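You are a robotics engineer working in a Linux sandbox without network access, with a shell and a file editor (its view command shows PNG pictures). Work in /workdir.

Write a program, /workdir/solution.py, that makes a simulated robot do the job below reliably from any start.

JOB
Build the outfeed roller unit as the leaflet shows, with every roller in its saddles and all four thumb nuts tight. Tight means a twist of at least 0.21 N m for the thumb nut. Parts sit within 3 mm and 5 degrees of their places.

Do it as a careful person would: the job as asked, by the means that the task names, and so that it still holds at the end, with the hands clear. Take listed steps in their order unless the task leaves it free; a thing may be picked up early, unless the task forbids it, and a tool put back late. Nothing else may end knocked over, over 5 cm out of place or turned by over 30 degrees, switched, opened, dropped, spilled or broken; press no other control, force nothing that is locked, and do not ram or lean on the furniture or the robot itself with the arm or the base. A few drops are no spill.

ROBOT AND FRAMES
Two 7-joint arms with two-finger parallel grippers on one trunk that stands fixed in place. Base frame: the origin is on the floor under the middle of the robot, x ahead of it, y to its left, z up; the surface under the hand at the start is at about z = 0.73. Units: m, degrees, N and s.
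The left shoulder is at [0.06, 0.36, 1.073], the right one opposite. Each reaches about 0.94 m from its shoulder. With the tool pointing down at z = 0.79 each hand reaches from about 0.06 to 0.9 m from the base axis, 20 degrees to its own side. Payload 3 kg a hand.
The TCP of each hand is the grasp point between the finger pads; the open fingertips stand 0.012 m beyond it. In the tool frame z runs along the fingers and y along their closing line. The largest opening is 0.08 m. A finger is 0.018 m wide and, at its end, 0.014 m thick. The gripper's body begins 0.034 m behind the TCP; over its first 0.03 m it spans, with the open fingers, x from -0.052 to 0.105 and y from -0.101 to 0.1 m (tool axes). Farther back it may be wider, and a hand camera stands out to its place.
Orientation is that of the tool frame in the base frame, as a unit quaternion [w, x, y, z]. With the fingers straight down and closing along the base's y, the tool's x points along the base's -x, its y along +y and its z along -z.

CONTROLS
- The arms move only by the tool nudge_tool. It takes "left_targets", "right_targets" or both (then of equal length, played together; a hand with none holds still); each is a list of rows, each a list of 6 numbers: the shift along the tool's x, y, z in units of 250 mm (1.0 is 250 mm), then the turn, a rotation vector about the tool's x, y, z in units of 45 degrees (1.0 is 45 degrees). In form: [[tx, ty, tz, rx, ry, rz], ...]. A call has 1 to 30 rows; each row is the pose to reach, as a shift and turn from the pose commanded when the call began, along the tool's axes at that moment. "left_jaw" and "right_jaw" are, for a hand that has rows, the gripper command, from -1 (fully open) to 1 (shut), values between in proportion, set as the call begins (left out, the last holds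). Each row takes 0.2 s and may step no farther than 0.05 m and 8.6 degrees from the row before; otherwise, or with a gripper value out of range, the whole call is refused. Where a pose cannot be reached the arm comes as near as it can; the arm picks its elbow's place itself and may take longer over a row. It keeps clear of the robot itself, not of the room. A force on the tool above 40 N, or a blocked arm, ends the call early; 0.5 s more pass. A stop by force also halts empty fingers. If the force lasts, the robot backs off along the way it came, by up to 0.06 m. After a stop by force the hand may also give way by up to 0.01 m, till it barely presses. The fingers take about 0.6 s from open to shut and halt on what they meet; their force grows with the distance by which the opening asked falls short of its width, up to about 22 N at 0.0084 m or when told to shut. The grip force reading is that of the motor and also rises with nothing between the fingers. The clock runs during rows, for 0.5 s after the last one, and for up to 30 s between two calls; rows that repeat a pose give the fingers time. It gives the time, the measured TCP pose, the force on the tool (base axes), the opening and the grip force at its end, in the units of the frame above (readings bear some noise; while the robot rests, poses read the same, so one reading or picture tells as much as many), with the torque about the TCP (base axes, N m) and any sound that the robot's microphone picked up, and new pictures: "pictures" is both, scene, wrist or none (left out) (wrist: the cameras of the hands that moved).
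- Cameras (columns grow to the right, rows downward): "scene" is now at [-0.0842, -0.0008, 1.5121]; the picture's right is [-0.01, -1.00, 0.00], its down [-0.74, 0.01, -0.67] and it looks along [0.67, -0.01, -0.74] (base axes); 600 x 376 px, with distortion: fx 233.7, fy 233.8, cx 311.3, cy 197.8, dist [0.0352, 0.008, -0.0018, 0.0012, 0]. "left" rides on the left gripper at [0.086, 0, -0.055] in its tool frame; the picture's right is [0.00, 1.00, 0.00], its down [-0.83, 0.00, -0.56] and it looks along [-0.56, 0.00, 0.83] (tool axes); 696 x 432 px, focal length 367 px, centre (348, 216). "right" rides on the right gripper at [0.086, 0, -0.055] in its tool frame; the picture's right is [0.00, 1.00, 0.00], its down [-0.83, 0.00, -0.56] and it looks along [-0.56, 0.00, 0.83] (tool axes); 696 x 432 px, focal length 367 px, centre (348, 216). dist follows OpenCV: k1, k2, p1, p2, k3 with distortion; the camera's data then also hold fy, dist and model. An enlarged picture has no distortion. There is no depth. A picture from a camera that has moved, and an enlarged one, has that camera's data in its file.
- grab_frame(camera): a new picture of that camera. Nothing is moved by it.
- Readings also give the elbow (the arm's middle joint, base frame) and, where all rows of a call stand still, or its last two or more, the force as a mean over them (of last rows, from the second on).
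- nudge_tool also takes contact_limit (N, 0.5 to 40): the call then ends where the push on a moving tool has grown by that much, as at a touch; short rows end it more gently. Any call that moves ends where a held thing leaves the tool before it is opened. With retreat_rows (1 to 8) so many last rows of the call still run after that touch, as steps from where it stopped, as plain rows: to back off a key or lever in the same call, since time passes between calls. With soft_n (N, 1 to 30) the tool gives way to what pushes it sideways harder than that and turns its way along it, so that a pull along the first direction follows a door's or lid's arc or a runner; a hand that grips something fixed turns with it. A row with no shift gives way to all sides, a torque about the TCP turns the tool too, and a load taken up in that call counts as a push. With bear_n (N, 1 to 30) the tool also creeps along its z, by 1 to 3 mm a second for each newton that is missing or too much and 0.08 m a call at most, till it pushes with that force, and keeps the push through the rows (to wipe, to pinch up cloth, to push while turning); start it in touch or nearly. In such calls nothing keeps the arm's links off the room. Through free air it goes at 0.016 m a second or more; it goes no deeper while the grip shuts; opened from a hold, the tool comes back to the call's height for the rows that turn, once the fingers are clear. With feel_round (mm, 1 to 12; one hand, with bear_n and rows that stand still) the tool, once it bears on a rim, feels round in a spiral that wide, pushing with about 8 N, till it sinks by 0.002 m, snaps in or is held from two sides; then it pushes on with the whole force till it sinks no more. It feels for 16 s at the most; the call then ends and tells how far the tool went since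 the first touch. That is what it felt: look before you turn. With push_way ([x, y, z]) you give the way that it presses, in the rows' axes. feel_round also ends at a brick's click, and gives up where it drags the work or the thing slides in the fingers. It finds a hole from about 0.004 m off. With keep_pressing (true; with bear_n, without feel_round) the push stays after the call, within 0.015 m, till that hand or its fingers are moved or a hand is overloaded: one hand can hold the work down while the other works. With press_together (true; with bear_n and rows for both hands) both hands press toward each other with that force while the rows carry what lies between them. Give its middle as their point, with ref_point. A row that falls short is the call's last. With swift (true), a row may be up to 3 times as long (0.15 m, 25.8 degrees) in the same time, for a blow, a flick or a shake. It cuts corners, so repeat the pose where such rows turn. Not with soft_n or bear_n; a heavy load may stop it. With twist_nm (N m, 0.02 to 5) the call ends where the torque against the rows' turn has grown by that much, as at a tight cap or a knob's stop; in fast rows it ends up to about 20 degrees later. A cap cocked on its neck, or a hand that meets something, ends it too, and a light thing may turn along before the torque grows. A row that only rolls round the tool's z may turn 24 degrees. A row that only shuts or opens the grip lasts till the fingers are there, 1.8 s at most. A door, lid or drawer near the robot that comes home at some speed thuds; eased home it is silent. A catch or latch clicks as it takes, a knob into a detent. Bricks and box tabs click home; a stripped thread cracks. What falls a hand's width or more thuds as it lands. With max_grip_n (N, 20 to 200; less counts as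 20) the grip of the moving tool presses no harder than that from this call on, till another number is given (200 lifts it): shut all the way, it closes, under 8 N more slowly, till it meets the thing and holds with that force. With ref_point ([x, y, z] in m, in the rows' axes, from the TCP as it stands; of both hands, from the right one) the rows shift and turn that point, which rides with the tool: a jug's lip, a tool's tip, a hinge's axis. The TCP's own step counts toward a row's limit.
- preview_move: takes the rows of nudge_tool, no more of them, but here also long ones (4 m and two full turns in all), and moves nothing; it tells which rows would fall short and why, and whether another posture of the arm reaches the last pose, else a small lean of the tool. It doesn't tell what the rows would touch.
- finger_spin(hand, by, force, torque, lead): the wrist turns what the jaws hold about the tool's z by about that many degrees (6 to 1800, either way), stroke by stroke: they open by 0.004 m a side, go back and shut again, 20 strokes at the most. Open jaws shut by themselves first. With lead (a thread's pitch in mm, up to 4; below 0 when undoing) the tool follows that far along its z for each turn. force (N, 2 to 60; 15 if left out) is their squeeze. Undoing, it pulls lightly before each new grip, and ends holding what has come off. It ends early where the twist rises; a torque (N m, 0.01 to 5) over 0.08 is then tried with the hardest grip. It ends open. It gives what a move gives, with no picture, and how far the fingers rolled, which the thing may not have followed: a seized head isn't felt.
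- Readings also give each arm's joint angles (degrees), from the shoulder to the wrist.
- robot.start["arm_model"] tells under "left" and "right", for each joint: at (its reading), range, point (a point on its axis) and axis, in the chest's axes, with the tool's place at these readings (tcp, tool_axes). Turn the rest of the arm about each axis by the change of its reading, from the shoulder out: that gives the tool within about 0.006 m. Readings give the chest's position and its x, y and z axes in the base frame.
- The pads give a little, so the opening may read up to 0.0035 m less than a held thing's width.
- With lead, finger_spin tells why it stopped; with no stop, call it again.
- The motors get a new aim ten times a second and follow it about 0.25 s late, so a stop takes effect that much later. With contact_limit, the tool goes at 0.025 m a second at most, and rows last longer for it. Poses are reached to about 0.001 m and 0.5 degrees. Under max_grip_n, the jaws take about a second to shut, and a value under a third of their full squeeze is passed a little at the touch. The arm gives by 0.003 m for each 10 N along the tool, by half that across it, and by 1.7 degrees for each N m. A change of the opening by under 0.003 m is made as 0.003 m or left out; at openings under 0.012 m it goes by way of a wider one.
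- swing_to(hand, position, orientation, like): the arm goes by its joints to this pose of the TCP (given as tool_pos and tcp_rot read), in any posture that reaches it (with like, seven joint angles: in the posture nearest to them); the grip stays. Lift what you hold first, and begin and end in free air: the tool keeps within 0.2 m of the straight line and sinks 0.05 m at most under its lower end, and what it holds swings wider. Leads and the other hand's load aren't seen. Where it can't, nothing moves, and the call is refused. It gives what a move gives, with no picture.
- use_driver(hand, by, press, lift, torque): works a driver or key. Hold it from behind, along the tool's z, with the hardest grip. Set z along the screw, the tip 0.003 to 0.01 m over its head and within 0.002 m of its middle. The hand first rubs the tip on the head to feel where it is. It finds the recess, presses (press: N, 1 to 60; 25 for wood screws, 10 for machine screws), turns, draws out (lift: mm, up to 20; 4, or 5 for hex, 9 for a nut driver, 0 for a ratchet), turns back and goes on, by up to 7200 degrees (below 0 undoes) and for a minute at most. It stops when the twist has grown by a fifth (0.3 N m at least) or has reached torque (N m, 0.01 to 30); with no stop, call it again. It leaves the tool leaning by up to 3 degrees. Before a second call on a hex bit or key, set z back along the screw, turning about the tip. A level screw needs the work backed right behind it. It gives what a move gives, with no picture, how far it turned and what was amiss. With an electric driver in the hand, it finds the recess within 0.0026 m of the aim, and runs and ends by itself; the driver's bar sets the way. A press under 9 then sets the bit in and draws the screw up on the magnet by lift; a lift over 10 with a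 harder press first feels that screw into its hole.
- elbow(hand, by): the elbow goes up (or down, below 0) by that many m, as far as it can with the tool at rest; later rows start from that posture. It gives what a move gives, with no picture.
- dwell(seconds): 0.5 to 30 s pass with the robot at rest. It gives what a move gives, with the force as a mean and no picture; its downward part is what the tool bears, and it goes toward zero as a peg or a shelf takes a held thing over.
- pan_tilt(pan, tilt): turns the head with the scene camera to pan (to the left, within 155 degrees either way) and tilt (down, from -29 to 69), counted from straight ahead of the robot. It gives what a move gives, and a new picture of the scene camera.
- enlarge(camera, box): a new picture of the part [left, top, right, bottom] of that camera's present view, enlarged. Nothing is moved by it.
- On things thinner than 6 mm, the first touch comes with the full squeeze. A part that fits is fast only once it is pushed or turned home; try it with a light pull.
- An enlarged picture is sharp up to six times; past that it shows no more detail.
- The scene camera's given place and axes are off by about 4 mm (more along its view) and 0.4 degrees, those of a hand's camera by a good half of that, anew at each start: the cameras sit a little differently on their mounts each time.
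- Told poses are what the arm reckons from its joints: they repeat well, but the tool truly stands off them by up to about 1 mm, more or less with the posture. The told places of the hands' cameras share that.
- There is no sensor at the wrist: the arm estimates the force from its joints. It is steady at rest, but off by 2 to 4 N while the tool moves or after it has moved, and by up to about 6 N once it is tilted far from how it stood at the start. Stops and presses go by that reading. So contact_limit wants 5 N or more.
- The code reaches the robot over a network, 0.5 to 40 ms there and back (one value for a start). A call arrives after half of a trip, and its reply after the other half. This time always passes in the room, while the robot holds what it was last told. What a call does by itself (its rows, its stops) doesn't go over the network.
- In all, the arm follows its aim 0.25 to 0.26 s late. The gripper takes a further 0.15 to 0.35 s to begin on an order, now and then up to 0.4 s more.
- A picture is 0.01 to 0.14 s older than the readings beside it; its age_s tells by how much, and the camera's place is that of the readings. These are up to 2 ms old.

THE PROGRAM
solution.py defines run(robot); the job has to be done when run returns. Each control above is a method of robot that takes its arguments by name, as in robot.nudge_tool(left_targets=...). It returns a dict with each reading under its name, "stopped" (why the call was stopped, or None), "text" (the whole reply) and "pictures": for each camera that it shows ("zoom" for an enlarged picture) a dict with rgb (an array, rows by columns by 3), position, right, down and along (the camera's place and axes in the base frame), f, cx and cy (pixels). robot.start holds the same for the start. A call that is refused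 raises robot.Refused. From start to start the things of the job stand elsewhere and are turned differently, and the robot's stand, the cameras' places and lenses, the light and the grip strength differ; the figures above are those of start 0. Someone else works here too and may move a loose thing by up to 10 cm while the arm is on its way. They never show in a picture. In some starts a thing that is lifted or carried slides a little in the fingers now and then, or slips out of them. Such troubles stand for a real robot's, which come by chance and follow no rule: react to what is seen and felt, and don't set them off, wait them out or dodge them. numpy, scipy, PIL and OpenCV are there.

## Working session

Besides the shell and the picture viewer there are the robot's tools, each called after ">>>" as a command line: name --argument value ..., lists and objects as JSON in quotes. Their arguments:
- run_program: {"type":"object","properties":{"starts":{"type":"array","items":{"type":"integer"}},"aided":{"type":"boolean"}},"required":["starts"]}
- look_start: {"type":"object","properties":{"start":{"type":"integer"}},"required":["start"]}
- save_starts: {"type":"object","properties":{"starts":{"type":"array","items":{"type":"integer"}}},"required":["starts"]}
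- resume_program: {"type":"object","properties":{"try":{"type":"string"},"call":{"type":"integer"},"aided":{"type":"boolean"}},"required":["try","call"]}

Start 0 reads:
t: 0.0
left_tool_pos: [0.5244, 0.2765, 1.015]
left_tcp_rot: [0.0, -0.001, 1.0, -0.001]
left_contact_force: [0.0, 0.0, 0.0]
left_moment: [0.0, 0.0, 0.0]
left_grip_width: 0.08
left_finger_force: 0.0
left_joint angles: [5.2, -8.9, 4.9, 137.7, 1.1, 51.3, 9.5]
left_elbow: [0.0909, 0.3498, 1.398]
right_tool_pos: [0.653, -0.1813, 1.0538]
right_tcp_rot: [0.0, 0.0, 1.0, 0.0]
right_contact_force: [0.0, 0.0, 0.0]
right_moment: [0.0, 0.0, 0.0]
right_grip_width: 0.08
right_finger_force: 0.0
right_joint angles: [12.2, 13.1, 4.9, 104.0, -1.3, 63.0, 17.6]
right_elbow: [0.2067, -0.3211, 1.3619]
chest position: [-0.0001, 0.0, 1.073]
chest axes: [[1.0, 0.0, 0.0], [0.0, 1.0, 0.0], [0.0, 0.0, 1.0]]
head pan, tilt: [-0.6, 47.9]
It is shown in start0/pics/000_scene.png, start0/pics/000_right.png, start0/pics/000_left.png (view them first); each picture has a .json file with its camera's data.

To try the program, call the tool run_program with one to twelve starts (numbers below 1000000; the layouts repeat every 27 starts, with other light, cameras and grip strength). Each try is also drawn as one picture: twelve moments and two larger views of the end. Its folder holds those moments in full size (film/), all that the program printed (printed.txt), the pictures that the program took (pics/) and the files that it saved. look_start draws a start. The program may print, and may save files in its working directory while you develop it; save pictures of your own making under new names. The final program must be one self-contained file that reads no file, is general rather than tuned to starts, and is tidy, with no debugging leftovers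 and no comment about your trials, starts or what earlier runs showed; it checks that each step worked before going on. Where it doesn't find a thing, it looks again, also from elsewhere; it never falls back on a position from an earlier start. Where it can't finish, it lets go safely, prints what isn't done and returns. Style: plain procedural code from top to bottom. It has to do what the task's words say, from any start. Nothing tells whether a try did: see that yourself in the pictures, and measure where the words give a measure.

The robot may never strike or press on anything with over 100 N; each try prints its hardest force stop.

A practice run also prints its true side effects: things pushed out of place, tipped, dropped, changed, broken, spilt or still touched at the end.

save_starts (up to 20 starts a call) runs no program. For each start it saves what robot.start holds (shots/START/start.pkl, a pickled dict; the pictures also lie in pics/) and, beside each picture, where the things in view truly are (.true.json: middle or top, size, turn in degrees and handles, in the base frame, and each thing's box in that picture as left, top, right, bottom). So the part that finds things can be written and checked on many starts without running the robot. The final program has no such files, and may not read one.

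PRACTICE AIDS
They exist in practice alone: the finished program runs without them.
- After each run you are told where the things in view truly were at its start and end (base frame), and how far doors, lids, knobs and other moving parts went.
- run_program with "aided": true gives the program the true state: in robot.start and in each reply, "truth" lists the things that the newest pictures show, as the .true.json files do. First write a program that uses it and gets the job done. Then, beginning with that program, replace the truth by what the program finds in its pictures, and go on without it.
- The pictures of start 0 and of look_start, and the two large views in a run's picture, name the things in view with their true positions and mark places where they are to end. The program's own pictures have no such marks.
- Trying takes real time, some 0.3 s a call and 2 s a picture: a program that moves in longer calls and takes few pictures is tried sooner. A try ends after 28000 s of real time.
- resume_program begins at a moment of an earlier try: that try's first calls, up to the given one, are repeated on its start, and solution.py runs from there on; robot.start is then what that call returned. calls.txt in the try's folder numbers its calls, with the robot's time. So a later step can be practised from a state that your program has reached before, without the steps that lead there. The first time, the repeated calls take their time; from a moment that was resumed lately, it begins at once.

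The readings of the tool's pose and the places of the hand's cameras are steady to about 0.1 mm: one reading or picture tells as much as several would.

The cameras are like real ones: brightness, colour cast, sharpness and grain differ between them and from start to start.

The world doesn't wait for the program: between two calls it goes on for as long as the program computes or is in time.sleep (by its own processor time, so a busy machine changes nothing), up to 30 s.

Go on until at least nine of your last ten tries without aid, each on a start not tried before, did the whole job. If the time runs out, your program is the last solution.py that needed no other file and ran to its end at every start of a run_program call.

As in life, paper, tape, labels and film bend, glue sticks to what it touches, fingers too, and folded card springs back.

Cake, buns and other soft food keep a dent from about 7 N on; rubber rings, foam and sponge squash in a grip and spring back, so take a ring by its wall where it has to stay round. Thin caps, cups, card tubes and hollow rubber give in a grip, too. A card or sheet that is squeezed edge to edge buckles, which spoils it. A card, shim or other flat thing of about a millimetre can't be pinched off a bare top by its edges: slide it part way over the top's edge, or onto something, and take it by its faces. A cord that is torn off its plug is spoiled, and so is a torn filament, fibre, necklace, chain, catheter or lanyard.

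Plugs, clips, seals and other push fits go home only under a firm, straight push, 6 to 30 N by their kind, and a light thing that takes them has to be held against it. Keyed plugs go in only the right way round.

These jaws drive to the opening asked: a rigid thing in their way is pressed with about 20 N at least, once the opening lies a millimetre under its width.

```bash
cd /workdir; ls -laR . | head -50; cat start0/pics/*.json; nproc; free -g; python3 -V
```

```text
.:
total 16
drwxr-xr-x  4 agent agent 4096 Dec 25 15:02 .
drwxr-xr-x 22 root  root  4096 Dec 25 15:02 ..
drwxr-xr-x  2 agent agent 4096 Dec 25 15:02 pics
drwxr-xr-x  3 agent agent 4096 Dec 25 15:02 start0

./pics:
total 8
drwxr-xr-x 2 agent agent 4096 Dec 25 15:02 .
drwxr-xr-x 4 agent agent 4096 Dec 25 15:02 ..

./start0:
total 12
drwxr-xr-x 3 agent agent 4096 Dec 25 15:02 .
drwxr-xr-x 4 agent agent 4096 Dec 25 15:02 ..
drwxr-xr-x 2 agent agent 4096 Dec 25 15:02 pics

./start0/pics:
total 1148
drwxr-xr-x 2 agent agent   4096 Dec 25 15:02 .
drwxr-xr-x 3 agent agent   4096 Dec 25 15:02 ..
-rw-r--r-- 1 agent agent    195 Jan  1  1970 000_left.json
-rw-r--r-- 1 agent agent 441935 Jan  1  1970 000_left.png
-rw-r--r-- 1 agent agent    198 Jan  1  1970 000_right.json
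-rw-r--r-- 1 agent agent 384299 Jan  1  1970 000_right.png
-rw-r--r-- 1 agent agent    278 Jan  1  1970 000_scene.json
-rw-r--r-- 1 agent agent 326701 Jan  1  1970 000_scene.png
{"position": [0.4393, 0.2765, 1.0694], "right": [-0.0019, 1.0, -0.001], "down": [0.8268, 0.0021, 0.5624], "along": [0.5624, 0.0003, -0.8268], "f": 366.6, "cx": 348.0, "cy": 216.0, "age_s": 0.039}{"position": [0.5674, -0.1813, 1.1083], "right": [0.0004, 1.0, -0.0001], "down": [0.8274, -0.0003, 0.5618], "along": [0.5618, -0.0003, -0.8274], "f": 366.6, "cx": 348.0, "cy": 216.0, "age_s": 0.019}{"position": [-0.0842, -0.0008, 1.5121], "right": [-0.0109, -0.9999, 0.0], "down": [-0.7416, 0.0081, -0.6707], "along": [0.6707, -0.0073, -0.7417], "f": 233.7, "cx": 311.3, "cy": 197.8, "fy": 233.8, "dist": [0.0352, 0.008, -0.0018, 0.0012, 0], "model": "radial", "age_s": 0.029}2
               total        used        free      shared  buff/cache   available
Mem:               3           0           3           0           0           3
Swap:              0           0           0
Python 3.13.15
```

View /workdir/start0/pics/000_scene.png

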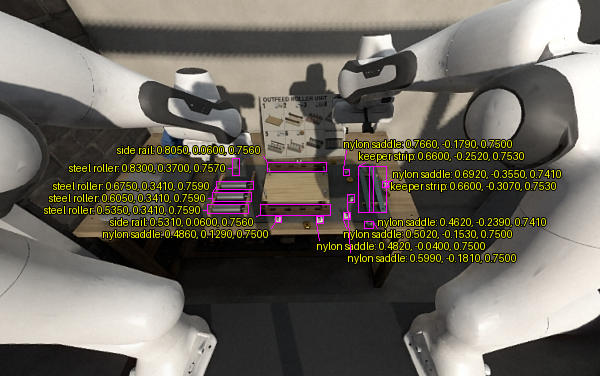

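View /workdir/start0/pics/000_right.png

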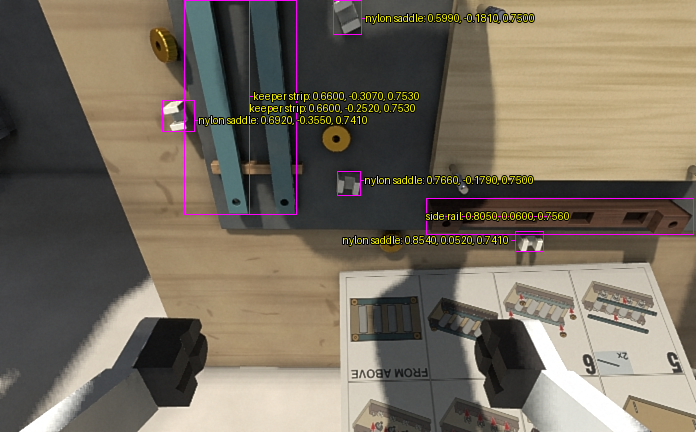

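View /workdir/start0/pics/000_left.png

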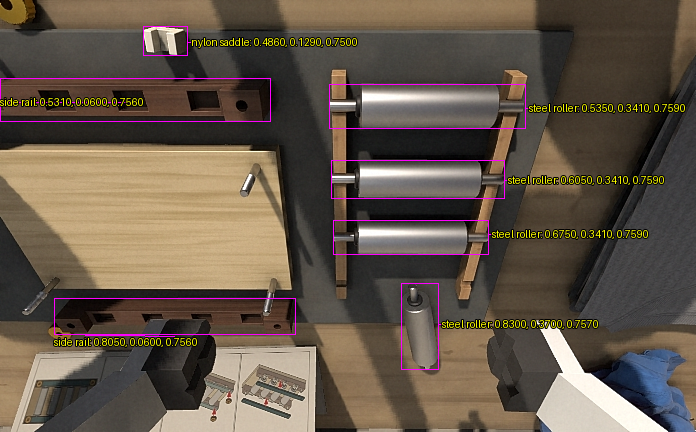

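>>> save_starts --starts '[0,1,2,3,4,5,6,7,8,9,10,11,12,13]'

```text
shots/0: start.pkl, pics/000_scene.true.json, pics/000_right.true.json, pics/000_left.true.json
shots/1: start.pkl, pics/000_scene.true.json, pics/000_right.true.json, pics/000_left.true.json
shots/2: start.pkl, pics/000_scene.true.json, pics/000_right.true.json, pics/000_left.true.json
shots/3: start.pkl, pics/000_scene.true.json, pics/000_right.true.json, pics/000_left.true.json
shots/4: start.pkl, pics/000_scene.true.json, pics/000_right.true.json, pics/000_left.true.json
shots/5: start.pkl, pics/000_scene.true.json, pics/000_right.true.json, pics/000_left.true.json
shots/6: start.pkl, pics/000_scene.true.json, pics/000_right.true.json, pics/000_left.true.json
shots/7: start.pkl, pics/000_scene.true.json, pics/000_right.true.json, pics/000_left.true.json
shots/8: start.pkl, pics/000_scene.true.json, pics/000_right.true.json, pics/000_left.true.json
shots/9: start.pkl, pics/000_scene.true.json, pics/000_right.true.json, pics/000_left.true.json
shots/10: start.pkl, pics/000_scene.true.json, pics/000_right.true.json, pics/000_left.true.json
shots/11: start.pkl, pics/000_scene.true.json, pics/000_right.true.json, pics/000_left.true.json
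shots/12: start.pkl, pics/000_scene.true.json, pics/000_right.true.json, pics/000_left.true.json
shots/13: start.pkl, pics/000_scene.true.json, pics/000_right.true.json, pics/000_left.true.json
```

```bash
cd /workdir; cat > solution.py <<'E'
import numpy as np, cv2, pickle, json
def run(robot):
    s=robot.start
    print(s.keys())
    for k,v in s.items():
        if k not in('pictures',): print(k,v)
    r=robot.enlarge(camera='scene',box=[250,85,350,165])
    print(r.keys()); print(r['text'])
    r=robot.enlarge(camera='scene',box=[190,140,410,240])
    r=robot.enlarge(camera='scene',box=[200,150,300,240])
    r=robot.enlarge(camera='scene',box=[300,150,400,240])
    r=robot.enlarge(camera='right',box=[330,250,696,432])
E
```

```text
(no output)
```

>>> run_program --starts '[0]' --aided true

```text
start 0: the program ran to its end; ended at 0 s after 5 calls; force stops 0; side effects: none; picture: runs/002_start0/film.png
truly, at the start (base frame, m): side rail middle [0.531, 0.06, 0.756], turned -90.0 degrees; keeper strip middle [0.66, -0.252, 0.753], turned 0.0 degrees; side rail middle [0.805, 0.06, 0.756], turned -90.0 degrees; keeper strip middle [0.66, -0.307, 0.753], turned 0.0 degrees; nylon saddle middle [0.462, -0.239, 0.741], turned 62.0 degrees; nylon saddle middle [0.502, -0.153, 0.75], turned -85.0 degrees; nylon saddle middle [0.486, 0.129, 0.75], turned 84.0 degrees; nylon saddle middle [0.692, -0.355, 0.741], turned -169.0 degrees; nylon saddle middle [0.482, -0.04, 0.75], turned 102.0 degrees; nylon saddle middle [0.854, 0.052, 0.741], turned 93.0 degrees; nylon saddle middle [0.766, -0.179, 0.75], turned 81.0 degrees; nylon saddle middle [0.599, -0.181, 0.75], turned 25.0 degrees; steel roller middle [0.535, 0.341, 0.759], turned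 0.0 degrees; steel roller middle [0.605, 0.341, 0.759], turned 0.0 degrees; steel roller middle [0.675, 0.341, 0.759], turned 0.0 degrees; steel roller middle [0.83, 0.37, 0.757], turned -77.0 degrees
truly, at the end (base frame, m): side rail middle [0.531, 0.06, 0.756], turned -90.0 degrees; keeper strip middle [0.66, -0.252, 0.753], turned 0.0 degrees; side rail middle [0.805, 0.06, 0.756], turned -90.0 degrees; keeper strip middle [0.66, -0.307, 0.753], turned 0.0 degrees; nylon saddle middle [0.462, -0.239, 0.741], turned 62.0 degrees; nylon saddle middle [0.502, -0.153, 0.75], turned -85.0 degrees; nylon saddle middle [0.486, 0.129, 0.75], turned 84.0 degrees; nylon saddle middle [0.692, -0.355, 0.741], turned -169.0 degrees; nylon saddle middle [0.482, -0.04, 0.75], turned 102.0 degrees; nylon saddle middle [0.854, 0.052, 0.741], turned 93.0 degrees; nylon saddle middle [0.766, -0.179, 0.75], turned 81.0 degrees; nylon saddle middle [0.599, -0.181, 0.75], turned 25.0 degrees; steel roller middle [0.535, 0.341, 0.759], turned 0.0 degrees; steel roller middle [0.605, 0.341, 0.759], turned 0.0 degrees; steel roller middle [0.675, 0.341, 0.759], turned 0.0 degrees; steel roller middle [0.83, 0.37, 0.757], turned -77.0 degrees
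2]}, {'name': 'nylon saddle', 'centre': [0.766, -0.179, 0.75], 'size': [0.024, 0.016, 0.022], 'yaw': 81.0, 'tilt': 0, 'foot_top_z': [0.739, 0.761]}, {'name': 'nylon saddle', 'centre': [0.599, -0.181, 0.75], 'size': [0.024, 0.016, 0.022], 'yaw': 25.0, 'tilt': 0, 'foot_top_z': [0.739, 0.761]}, {'name': 'steel roller', 'centre': [0.535, 0.341, 0.759], 'size': [0.035, 0.164, 0.035], 'yaw': 0.0, 'tilt': 0, 'foot_top_z': [0.742, 0.777]}, {'name': 'steel roller', 'centre': [0.605, 0.341, 0.759], 'size': [0.035, 0.164, 0.035], 'yaw': 0.0, 'tilt': 0, 'foot_top_z': [0.742, 0.777]}, {'name': 'steel roller', 'centre': [0.675, 0.341, 0.759], 'size': [0.035, 0.164, 0.035], 'yaw': 0.0, 'tilt': 0, 'foot_top_z': [0.742, 0.777]}, {'name': 'steel roller', 'centre': [0.83, 0.37, 0.757], 'size': [0.035, 0.164, 0.035], 'yaw': -77.0, 'tilt': 0, 'foot_top_z': [0.739, 0.774]}]
arm_model {'left': {'at': [5.18, -8.93, 4.92, 137.65, 1.06, 51.25, 9.49], 'range': [[-164.0, 164.0], [-99.0, 99.0], [-164.0, 164.0], [6.0, 174.0], [-164.0, 164.0], [-33.0, 179.0], [-209.0, 119.0]], 'point': [[0.06, 0.36, 0.0], [0.06, 0.36, 0.0], [0.0111, 0.3644, 0.3122], [0.0914, 0.3501, 0.3249], [0.4375, 0.2912, 0.1489], [0.4375, 0.2912, 0.1489], [0.5243, 0.2768, 0.0419]], 'axis': [[0.0, 0.0, -1.0], [0.0902, 0.9959, 0.0], [0.1547, -0.014, -0.9879], [0.1742, 0.9846, 0.0133], [-0.7694, 0.1277, 0.6259], [0.1628, 0.9867, -0.0012], [0.0001, 0.0012, 1.0]], 'slides': [False, False, False, False, False, False, False], 'tcp': [0.5243, 0.2766, -0.0581], 'tool_axes': [[-1.0, -0.0021, 0.0001], [-0.0021, 1.0, -0.0012], [-0.0001, -0.0012, -1.0]]}, 'right': {'at': [12.23, 13.14, 4.92, 103.95, -1.25, 63.0, 17.58], 'range': [[-164.0, 164.0], [-99.0, 99.0], [-164.0, 164.0], [6.0, 174.0], [-164.0, 164.0], [-33.0, 179.0], [-209.0, 119.0]], 'point':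 [[0.06, -0.36, 0.0], [0.06, -0.36, 0.0], [0.1302, -0.3448, 0.3077], [0.207, -0.3209, 0.289], [0.5693, -0.2079, 0.1879], [0.5693, -0.2079, 0.1879], [0.6531, -0.1813, 0.0808]], 'axis': [[0.0, 0.0, 1.0], [-0.2118, 0.9773, 0.0], [0.2223, 0.0482, 0.9738], [-0.2927, 0.956, 0.0195], [0.849, 0.2692, -0.4547], [-0.3023, 0.9532, 0.0001], [-0.0008, -0.0002, -1.0]], 'slides': [False, False, False, False, False, False, False], 'tcp': [0.653, -0.1813, -0.0192], 'tool_axes': [[-1.0, -0.0002, 0.0008], [-0.0002, 1.0, -0.0002], [-0.0008, -0.0002, -1.0]]}}
dict_keys(['stopped', 'text', '4.78 times; it has an f, cx and cy of its own', 'truth', 'pictures'])
4.78 times; it has an f, cx and cy of its own
```

```bash
cd /workdir; ls -R runs | head -50; cat runs/*/printed.txt | head -c 6000; echo; cat shots/0/pics/000_scene.true.json
```

```text
runs:
002_start0

runs/002_start0:
calls.txt
film
film.png
pics
printed.txt
solution.py

runs/002_start0/film:
00_0s.png
01_0s.png
02_0s.png
03_0s.png
04_0s.png
05_0s.png
06_0s.png
07_0s.png
08_0s.png
09_0s.png
10_0s.png
11_0s.png

runs/002_start0/pics:
000_left.json
000_left.png
000_right.json
000_right.png
000_scene.json
000_scene.png
001_zoom.json
001_zoom.png
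002_zoom.json
002_zoom.png
003_zoom.json
003_zoom.png
004_zoom.json
004_zoom.png
005_zoom.json
005_zoom.png
dict_keys(['stopped', 'text', 't', 'left_tool_pos', 'left_tcp_rot', 'left_contact_force', 'left_moment', 'left_grip_width', 'left_finger_force', 'left_joint angles', 'left_elbow', 'right_tool_pos', 'right_tcp_rot', 'right_contact_force', 'right_moment', 'right_grip_width', 'right_finger_force', 'right_joint angles', 'right_elbow', 'chest position', 'chest axes', 'head pan, tilt', 'truth', 'pictures', 'arm_model'])
stopped None
text t: 0.0
left_tool_pos: [0.5244, 0.2765, 1.015]
left_tcp_rot: [0.0, -0.001, 1.0, -0.001]
left_contact_force: [0.0, 0.0, 0.0]
left_moment: [0.0, 0.0, 0.0]
left_grip_width: 0.08
left_finger_force: 0.0
left_joint angles: [5.2, -8.9, 4.9, 137.7, 1.1, 51.3, 9.5]
left_elbow: [0.0909, 0.3498, 1.398]
right_tool_pos: [0.653, -0.1813, 1.0538]
right_tcp_rot: [0.0, 0.0, 1.0, 0.0]
right_contact_force: [0.0, 0.0, 0.0]
right_moment: [0.0, 0.0, 0.0]
right_grip_width: 0.08
right_finger_force: 0.0
right_joint angles: [12.2, 13.1, 4.9, 104.0, -1.3, 63.0, 17.6]
right_elbow: [0.2067, -0.3211, 1.3619]
chest position: [-0.0001, 0.0, 1.073]
chest axes: [[1.0, 0.0, 0.0], [0.0, 1.0, 0.0], [0.0, 0.0, 1.0]]
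head pan, tilt: [-0.6, 47.9]
t 0.0
left_tool_pos [0.5244, 0.2765, 1.015]
left_tcp_rot [0.0, -0.001, 1.0, -0.001]
left_contact_force [0.0, 0.0, 0.0]
left_moment [0.0, 0.0, 0.0]
left_grip_width 0.08
left_finger_force 0.0
left_joint angles [5.2, -8.9, 4.9, 137.7, 1.1, 51.3, 9.5]
left_elbow [0.0909, 0.3498, 1.398]
right_tool_pos [0.653, -0.1813, 1.0538]
right_tcp_rot [0.0, 0.0, 1.0, 0.0]
right_contact_force [0.0, 0.0, 0.0]
right_moment [0.0, 0.0, 0.0]
right_grip_width 0.08
right_finger_force 0.0
right_joint angles [12.2, 13.1, 4.9, 104.0, -1.3, 63.0, 17.6]
right_elbow [0.2067, -0.3211, 1.3619]
chest position [-0.0001, 0.0, 1.073]
chest axes [[1.0, 0.0, 0.0], [0.0, 1.0, 0.0], [0.0, 0.0, 1.0]]
head pan, tilt [-0.6, 47.9]
truth [{'name': 'side rail', 'centre': [0.531, 0.06, 0.756], 'size': [0.288, 0.026, 0.034], 'yaw': -90.0, 'tilt': 0, 'foot_top_z': [0.739, 0.773]}, {'name': 'keeper strip', 'centre': [0.66, -0.252, 0.753], 'size': [0.288, 0.022, 0.008], 'yaw': 0.0, 'tilt': 0, 'foot_top_z': [0.749, 0.757]}, {'name': 'side rail', 'centre': [0.805, 0.06, 0.756], 'size': [0.288, 0.026, 0.034], 'yaw': -90.0, 'tilt': 0, 'foot_top_z': [0.739, 0.773]}, {'name': 'keeper strip', 'centre': [0.66, -0.307, 0.753], 'size': [0.288, 0.022, 0.008], 'yaw': 0.0, 'tilt': 0, 'foot_top_z': [0.749, 0.757]}, {'name': 'nylon saddle', 'centre': [0.462, -0.239, 0.741], 'size': [0.024, 0.016, 0.022], 'yaw': 62.0, 'tilt': 0, 'foot_top_z': [0.73, 0.752]}, {'name': 'nylon saddle', 'centre': [0.502, -0.153, 0.75], 'size': [0.024, 0.016, 0.022], 'yaw': -85.0, 'tilt': 0, 'foot_top_z': [0.739, 0.761]}, {'name': 'nylon saddle', 'centre': [0.486, 0.129, 0.75], 'size': [0.024, 0.016, 0.022], 'yaw': 84.0, 'tilt': 0, 'foot_top_z': [0.739, 0.761]}, {'name': 'nylon saddle', 'centre': [0.692, -0.355, 0.741], 'size': [0.024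, 0.016, 0.022], 'yaw': -169.0, 'tilt': 0, 'foot_top_z': [0.73, 0.752]}, {'name': 'nylon saddle', 'centre': [0.482, -0.04, 0.75], 'size': [0.024, 0.016, 0.022], 'yaw': 102.0, 'tilt': 0, 'foot_top_z': [0.739, 0.761]}, {'name': 'nylon saddle', 'centre': [0.854, 0.052, 0.741], 'size': [0.024, 0.016, 0.022], 'yaw': 93.0, 'tilt': 0, 'foot_top_z': [0.73, 0.752]}, {'name': 'nylon saddle', 'centre': [0.766, -0.179, 0.75], 'size': [0.024, 0.016, 0.022], 'yaw': 81.0, 'tilt': 0, 'foot_top_z': [0.739, 0.761]}, {'name': 'nylon saddle', 'centre': [0.599, -0.181, 0.75], 'size': [0.024, 0.016, 0.022], 'yaw': 25.0, 'tilt': 0, 'foot_top_z': [0.739, 0.761]}, {'name': 'steel roller', 'centre': [0.535, 0.341, 0.759], 'size': [0.035, 0.164, 0.035], 'yaw': 0.0, 'tilt': 0, 'foot_top_z': [0.742, 0.777]}, {'name': 'steel roller', 'centre': [0.605, 0.341, 0.759], 'size': [0.035, 0.164, 0.035], 'yaw': 0.0, 'tilt': 0, 'foot_top_z': [0.742, 0.777]}, {'name': 'steel roller', 'centre': [0.675, 0.341, 0.759], 'size': [0.035, 0.164, 0.035], 'yaw': 0.0, 'tilt': 0, 'foot_top_z': [0.742, 0.777]}, {'name': 'steel roller', 'centre': [0.83, 0.37, 0.757], 'size': [0.035, 0.164, 0.035], 'yaw': -77.0, 'tilt': 0, 'foot_top_z': [0.739, 0.774]}]
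arm_model {'left': {'at': [5.18, -8.93, 4.92, 137.65, 1.06, 51.25, 9.49], 'range': [[-164.0, 164.0], [-99.0, 99.0], [-164.0, 164.0], [6.0, 174.0], [-164.0, 164.0], [-33.0, 179.0], [-209.0, 119.0]], 'point': [[0.06, 0.36, 0.0], [0.06, 0.36, 0.0], [0.0111, 0.3644, 0.3122], [0.0914, 0.3501, 0.3249], [0.4375, 0.2912, 0.1489], [0.4375, 0.2912, 0.1489], [0.5243, 0.2768, 0.0419]], 'axis': [[0.0, 0.0, -1.0], [0.0902, 0.9959, 0.0], [0.1547, -0.014, -0.9879], [0.1742, 0.9846, 0.0133], [-0.7694, 0.1277, 0.6259], [0.1628, 0.9867, -0.0012], [0.0001, 0.0012, 1.0]], 'slides': [False, False, False, False, False, False, False], 'tcp': [0.5243, 0.2766, -0.0581], 'tool_axes': [[-1.0, -0.0021, 0.0001], [-0.0021, 1.0, -0.0012], [-0.0001, -0.0012, -1.0]]}, 'right': {'at': [12.23, 13.14, 4.92, 103.95, -1.25, 63.0, 17.58], 'range': [[-164.0, 164.0], [-99.0, 99.0], [-164.0, 164.0], [6.0, 174.0], [-164.0, 164.0], [-33.0, 179.0], [-209.0, 119.0]], 'point': [[0.06, -0.36, 0.0], [0.06, -0.36, 0.0], [0.1302, -0.3448, 0.3077], [0.207, -0.3209, 0.289], [0.5693, -0.2079, 0.1879], [0.5693, -0.2079, 0.1879], [0.6531, -0.1813, 0.0808]], 'axis': [[0.0, 0.0, 1.0], [-0.2118, 0.9773, 0.0], [0.2223, 0.0482, 0.9738], [-0.2927, 0.956, 0.0195], [0.849, 0.2692, -0.4547], [-0.3023, 0.9532, 0.0001], [-0.0008, -0.0002, -1.0]], 'slides': [False, False, False, False, False, False, False], 'tcp': [0.653, -0.1813, -0.0192], 'tool_axes': [[-1.0, -0.0002, 0.0008], [-0.0002, 1.0, -0.0002], [-0.0008, -0.0002, -1.0]]}}
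dict_keys(['stopped', 'text', '4.78 times; it has an f, cx and cy of its own', 'truth', 'pictures'])
4.78 times; it has an f, cx and cy of its own

{"time_s": 0.0, "things": [{"name": "side rail", "centre": [0.531, 0.06, 0.756], "size": [0.288, 0.026, 0.034], "yaw": -90.0, "tilt": 0, "foot_top_z": [0.739, 0.773], "box": [260, 204, 330, 215]}, {"name": "keeper strip", "centre": [0.66, -0.252, 0.753], "size": [0.288, 0.022, 0.008], "yaw": 0.0, "tilt": 0, "foot_top_z": [0.749, 0.757], "box": [358, 166, 373, 212]}, {"name": "side rail", "centre": [0.805, 0.06, 0.756], "size": [0.288, 0.026, 0.034], "yaw": -90.0, "tilt": 0, "foot_top_z": [0.739, 0.773], "box": [267, 162, 326, 171]}, {"name": "keeper strip", "centre": [0.66, -0.307, 0.753], "size": [0.288, 0.022, 0.008], "yaw": 0.0, "tilt": 0, "foot_top_z": [0.749, 0.757], "box": [369, 166, 386, 212]}, {"name": "nylon saddle", "centre": [0.462, -0.239, 0.741], "size": [0.024, 0.016, 0.022], "yaw": 62.0, "tilt": 0, "foot_top_z": [0.73, 0.752], "box": [364, 221, 373, 228]}, {"name": "nylon saddle", "centre": [0.502, -0.153, 0.75], "size": [0.024, 0.016, 0.022], "yaw": -85.0, "tilt": 0, "foot_top_z": [0.739, 0.761], "box": [343, 212, 350, 219]}, {"name": "nylon saddle", "centre": [0.486, 0.129, 0.75], "size": [0.024, 0.016, 0.022], "yaw": 84.0, "tilt": 0, "foot_top_z": [0.739, 0.761], "box": [275, 216, 281, 222]}, {"name": "nylon saddle", "centre": [0.692, -0.355, 0.741], "size": [0.024, 0.016, 0.022], "yaw": -169.0, "tilt": 0, "foot_top_z": [0.73, 0.752], "box": [382, 181, 388, 187]}, {"name": "nylon saddle", "centre": [0.482, -0.04, 0.75], "size": [0.024, 0.016, 0.022], "yaw": 102.0, "tilt": 0, "foot_top_z": [0.739, 0.761], "box": [316, 216, 323, 223]}, {"name": "nylon saddle", "centre": [0.854, 0.052, 0.741], "size": [0.024, 0.016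, 0.022], "yaw": 93.0, "tilt": 0, "foot_top_z": [0.73, 0.752]}, {"name": "nylon saddle", "centre": [0.766, -0.179, 0.75], "size": [0.024, 0.016, 0.022], "yaw": 81.0, "tilt": 0, "foot_top_z": [0.739, 0.761], "box": [343, 169, 349, 175]}, {"name": "nylon saddle", "centre": [0.599, -0.181, 0.75], "size": [0.024, 0.016, 0.022], "yaw": 25.0, "tilt": 0, "foot_top_z": [0.739, 0.761], "box": [347, 194, 354, 202]}, {"name": "steel roller", "centre": [0.535, 0.341, 0.759], "size": [0.035, 0.164, 0.035], "yaw": 0.0, "tilt": 0, "foot_top_z": [0.742, 0.777], "box": [207, 204, 248, 213]}, {"name": "steel roller", "centre": [0.605, 0.341, 0.759], "size": [0.035, 0.164, 0.035], "yaw": 0.0, "tilt": 0, "foot_top_z": [0.742, 0.777], "box": [212, 192, 251, 201]}, {"name": "steel roller", "centre": [0.675, 0.341, 0.759], "size": [0.035, 0.164, 0.035], "yaw": 0.0, "tilt": 0, "foot_top_z": [0.742, 0.777], "box": [216, 181, 253, 189]}, {"name": "steel roller", "centre": [0.83, 0.37, 0.757], "size": [0.035, 0.164, 0.035], "yaw": -77.0, "tilt": 0, "foot_top_z": [0.739, 0.774], "box": [232, 158, 239, 175]}]}
```

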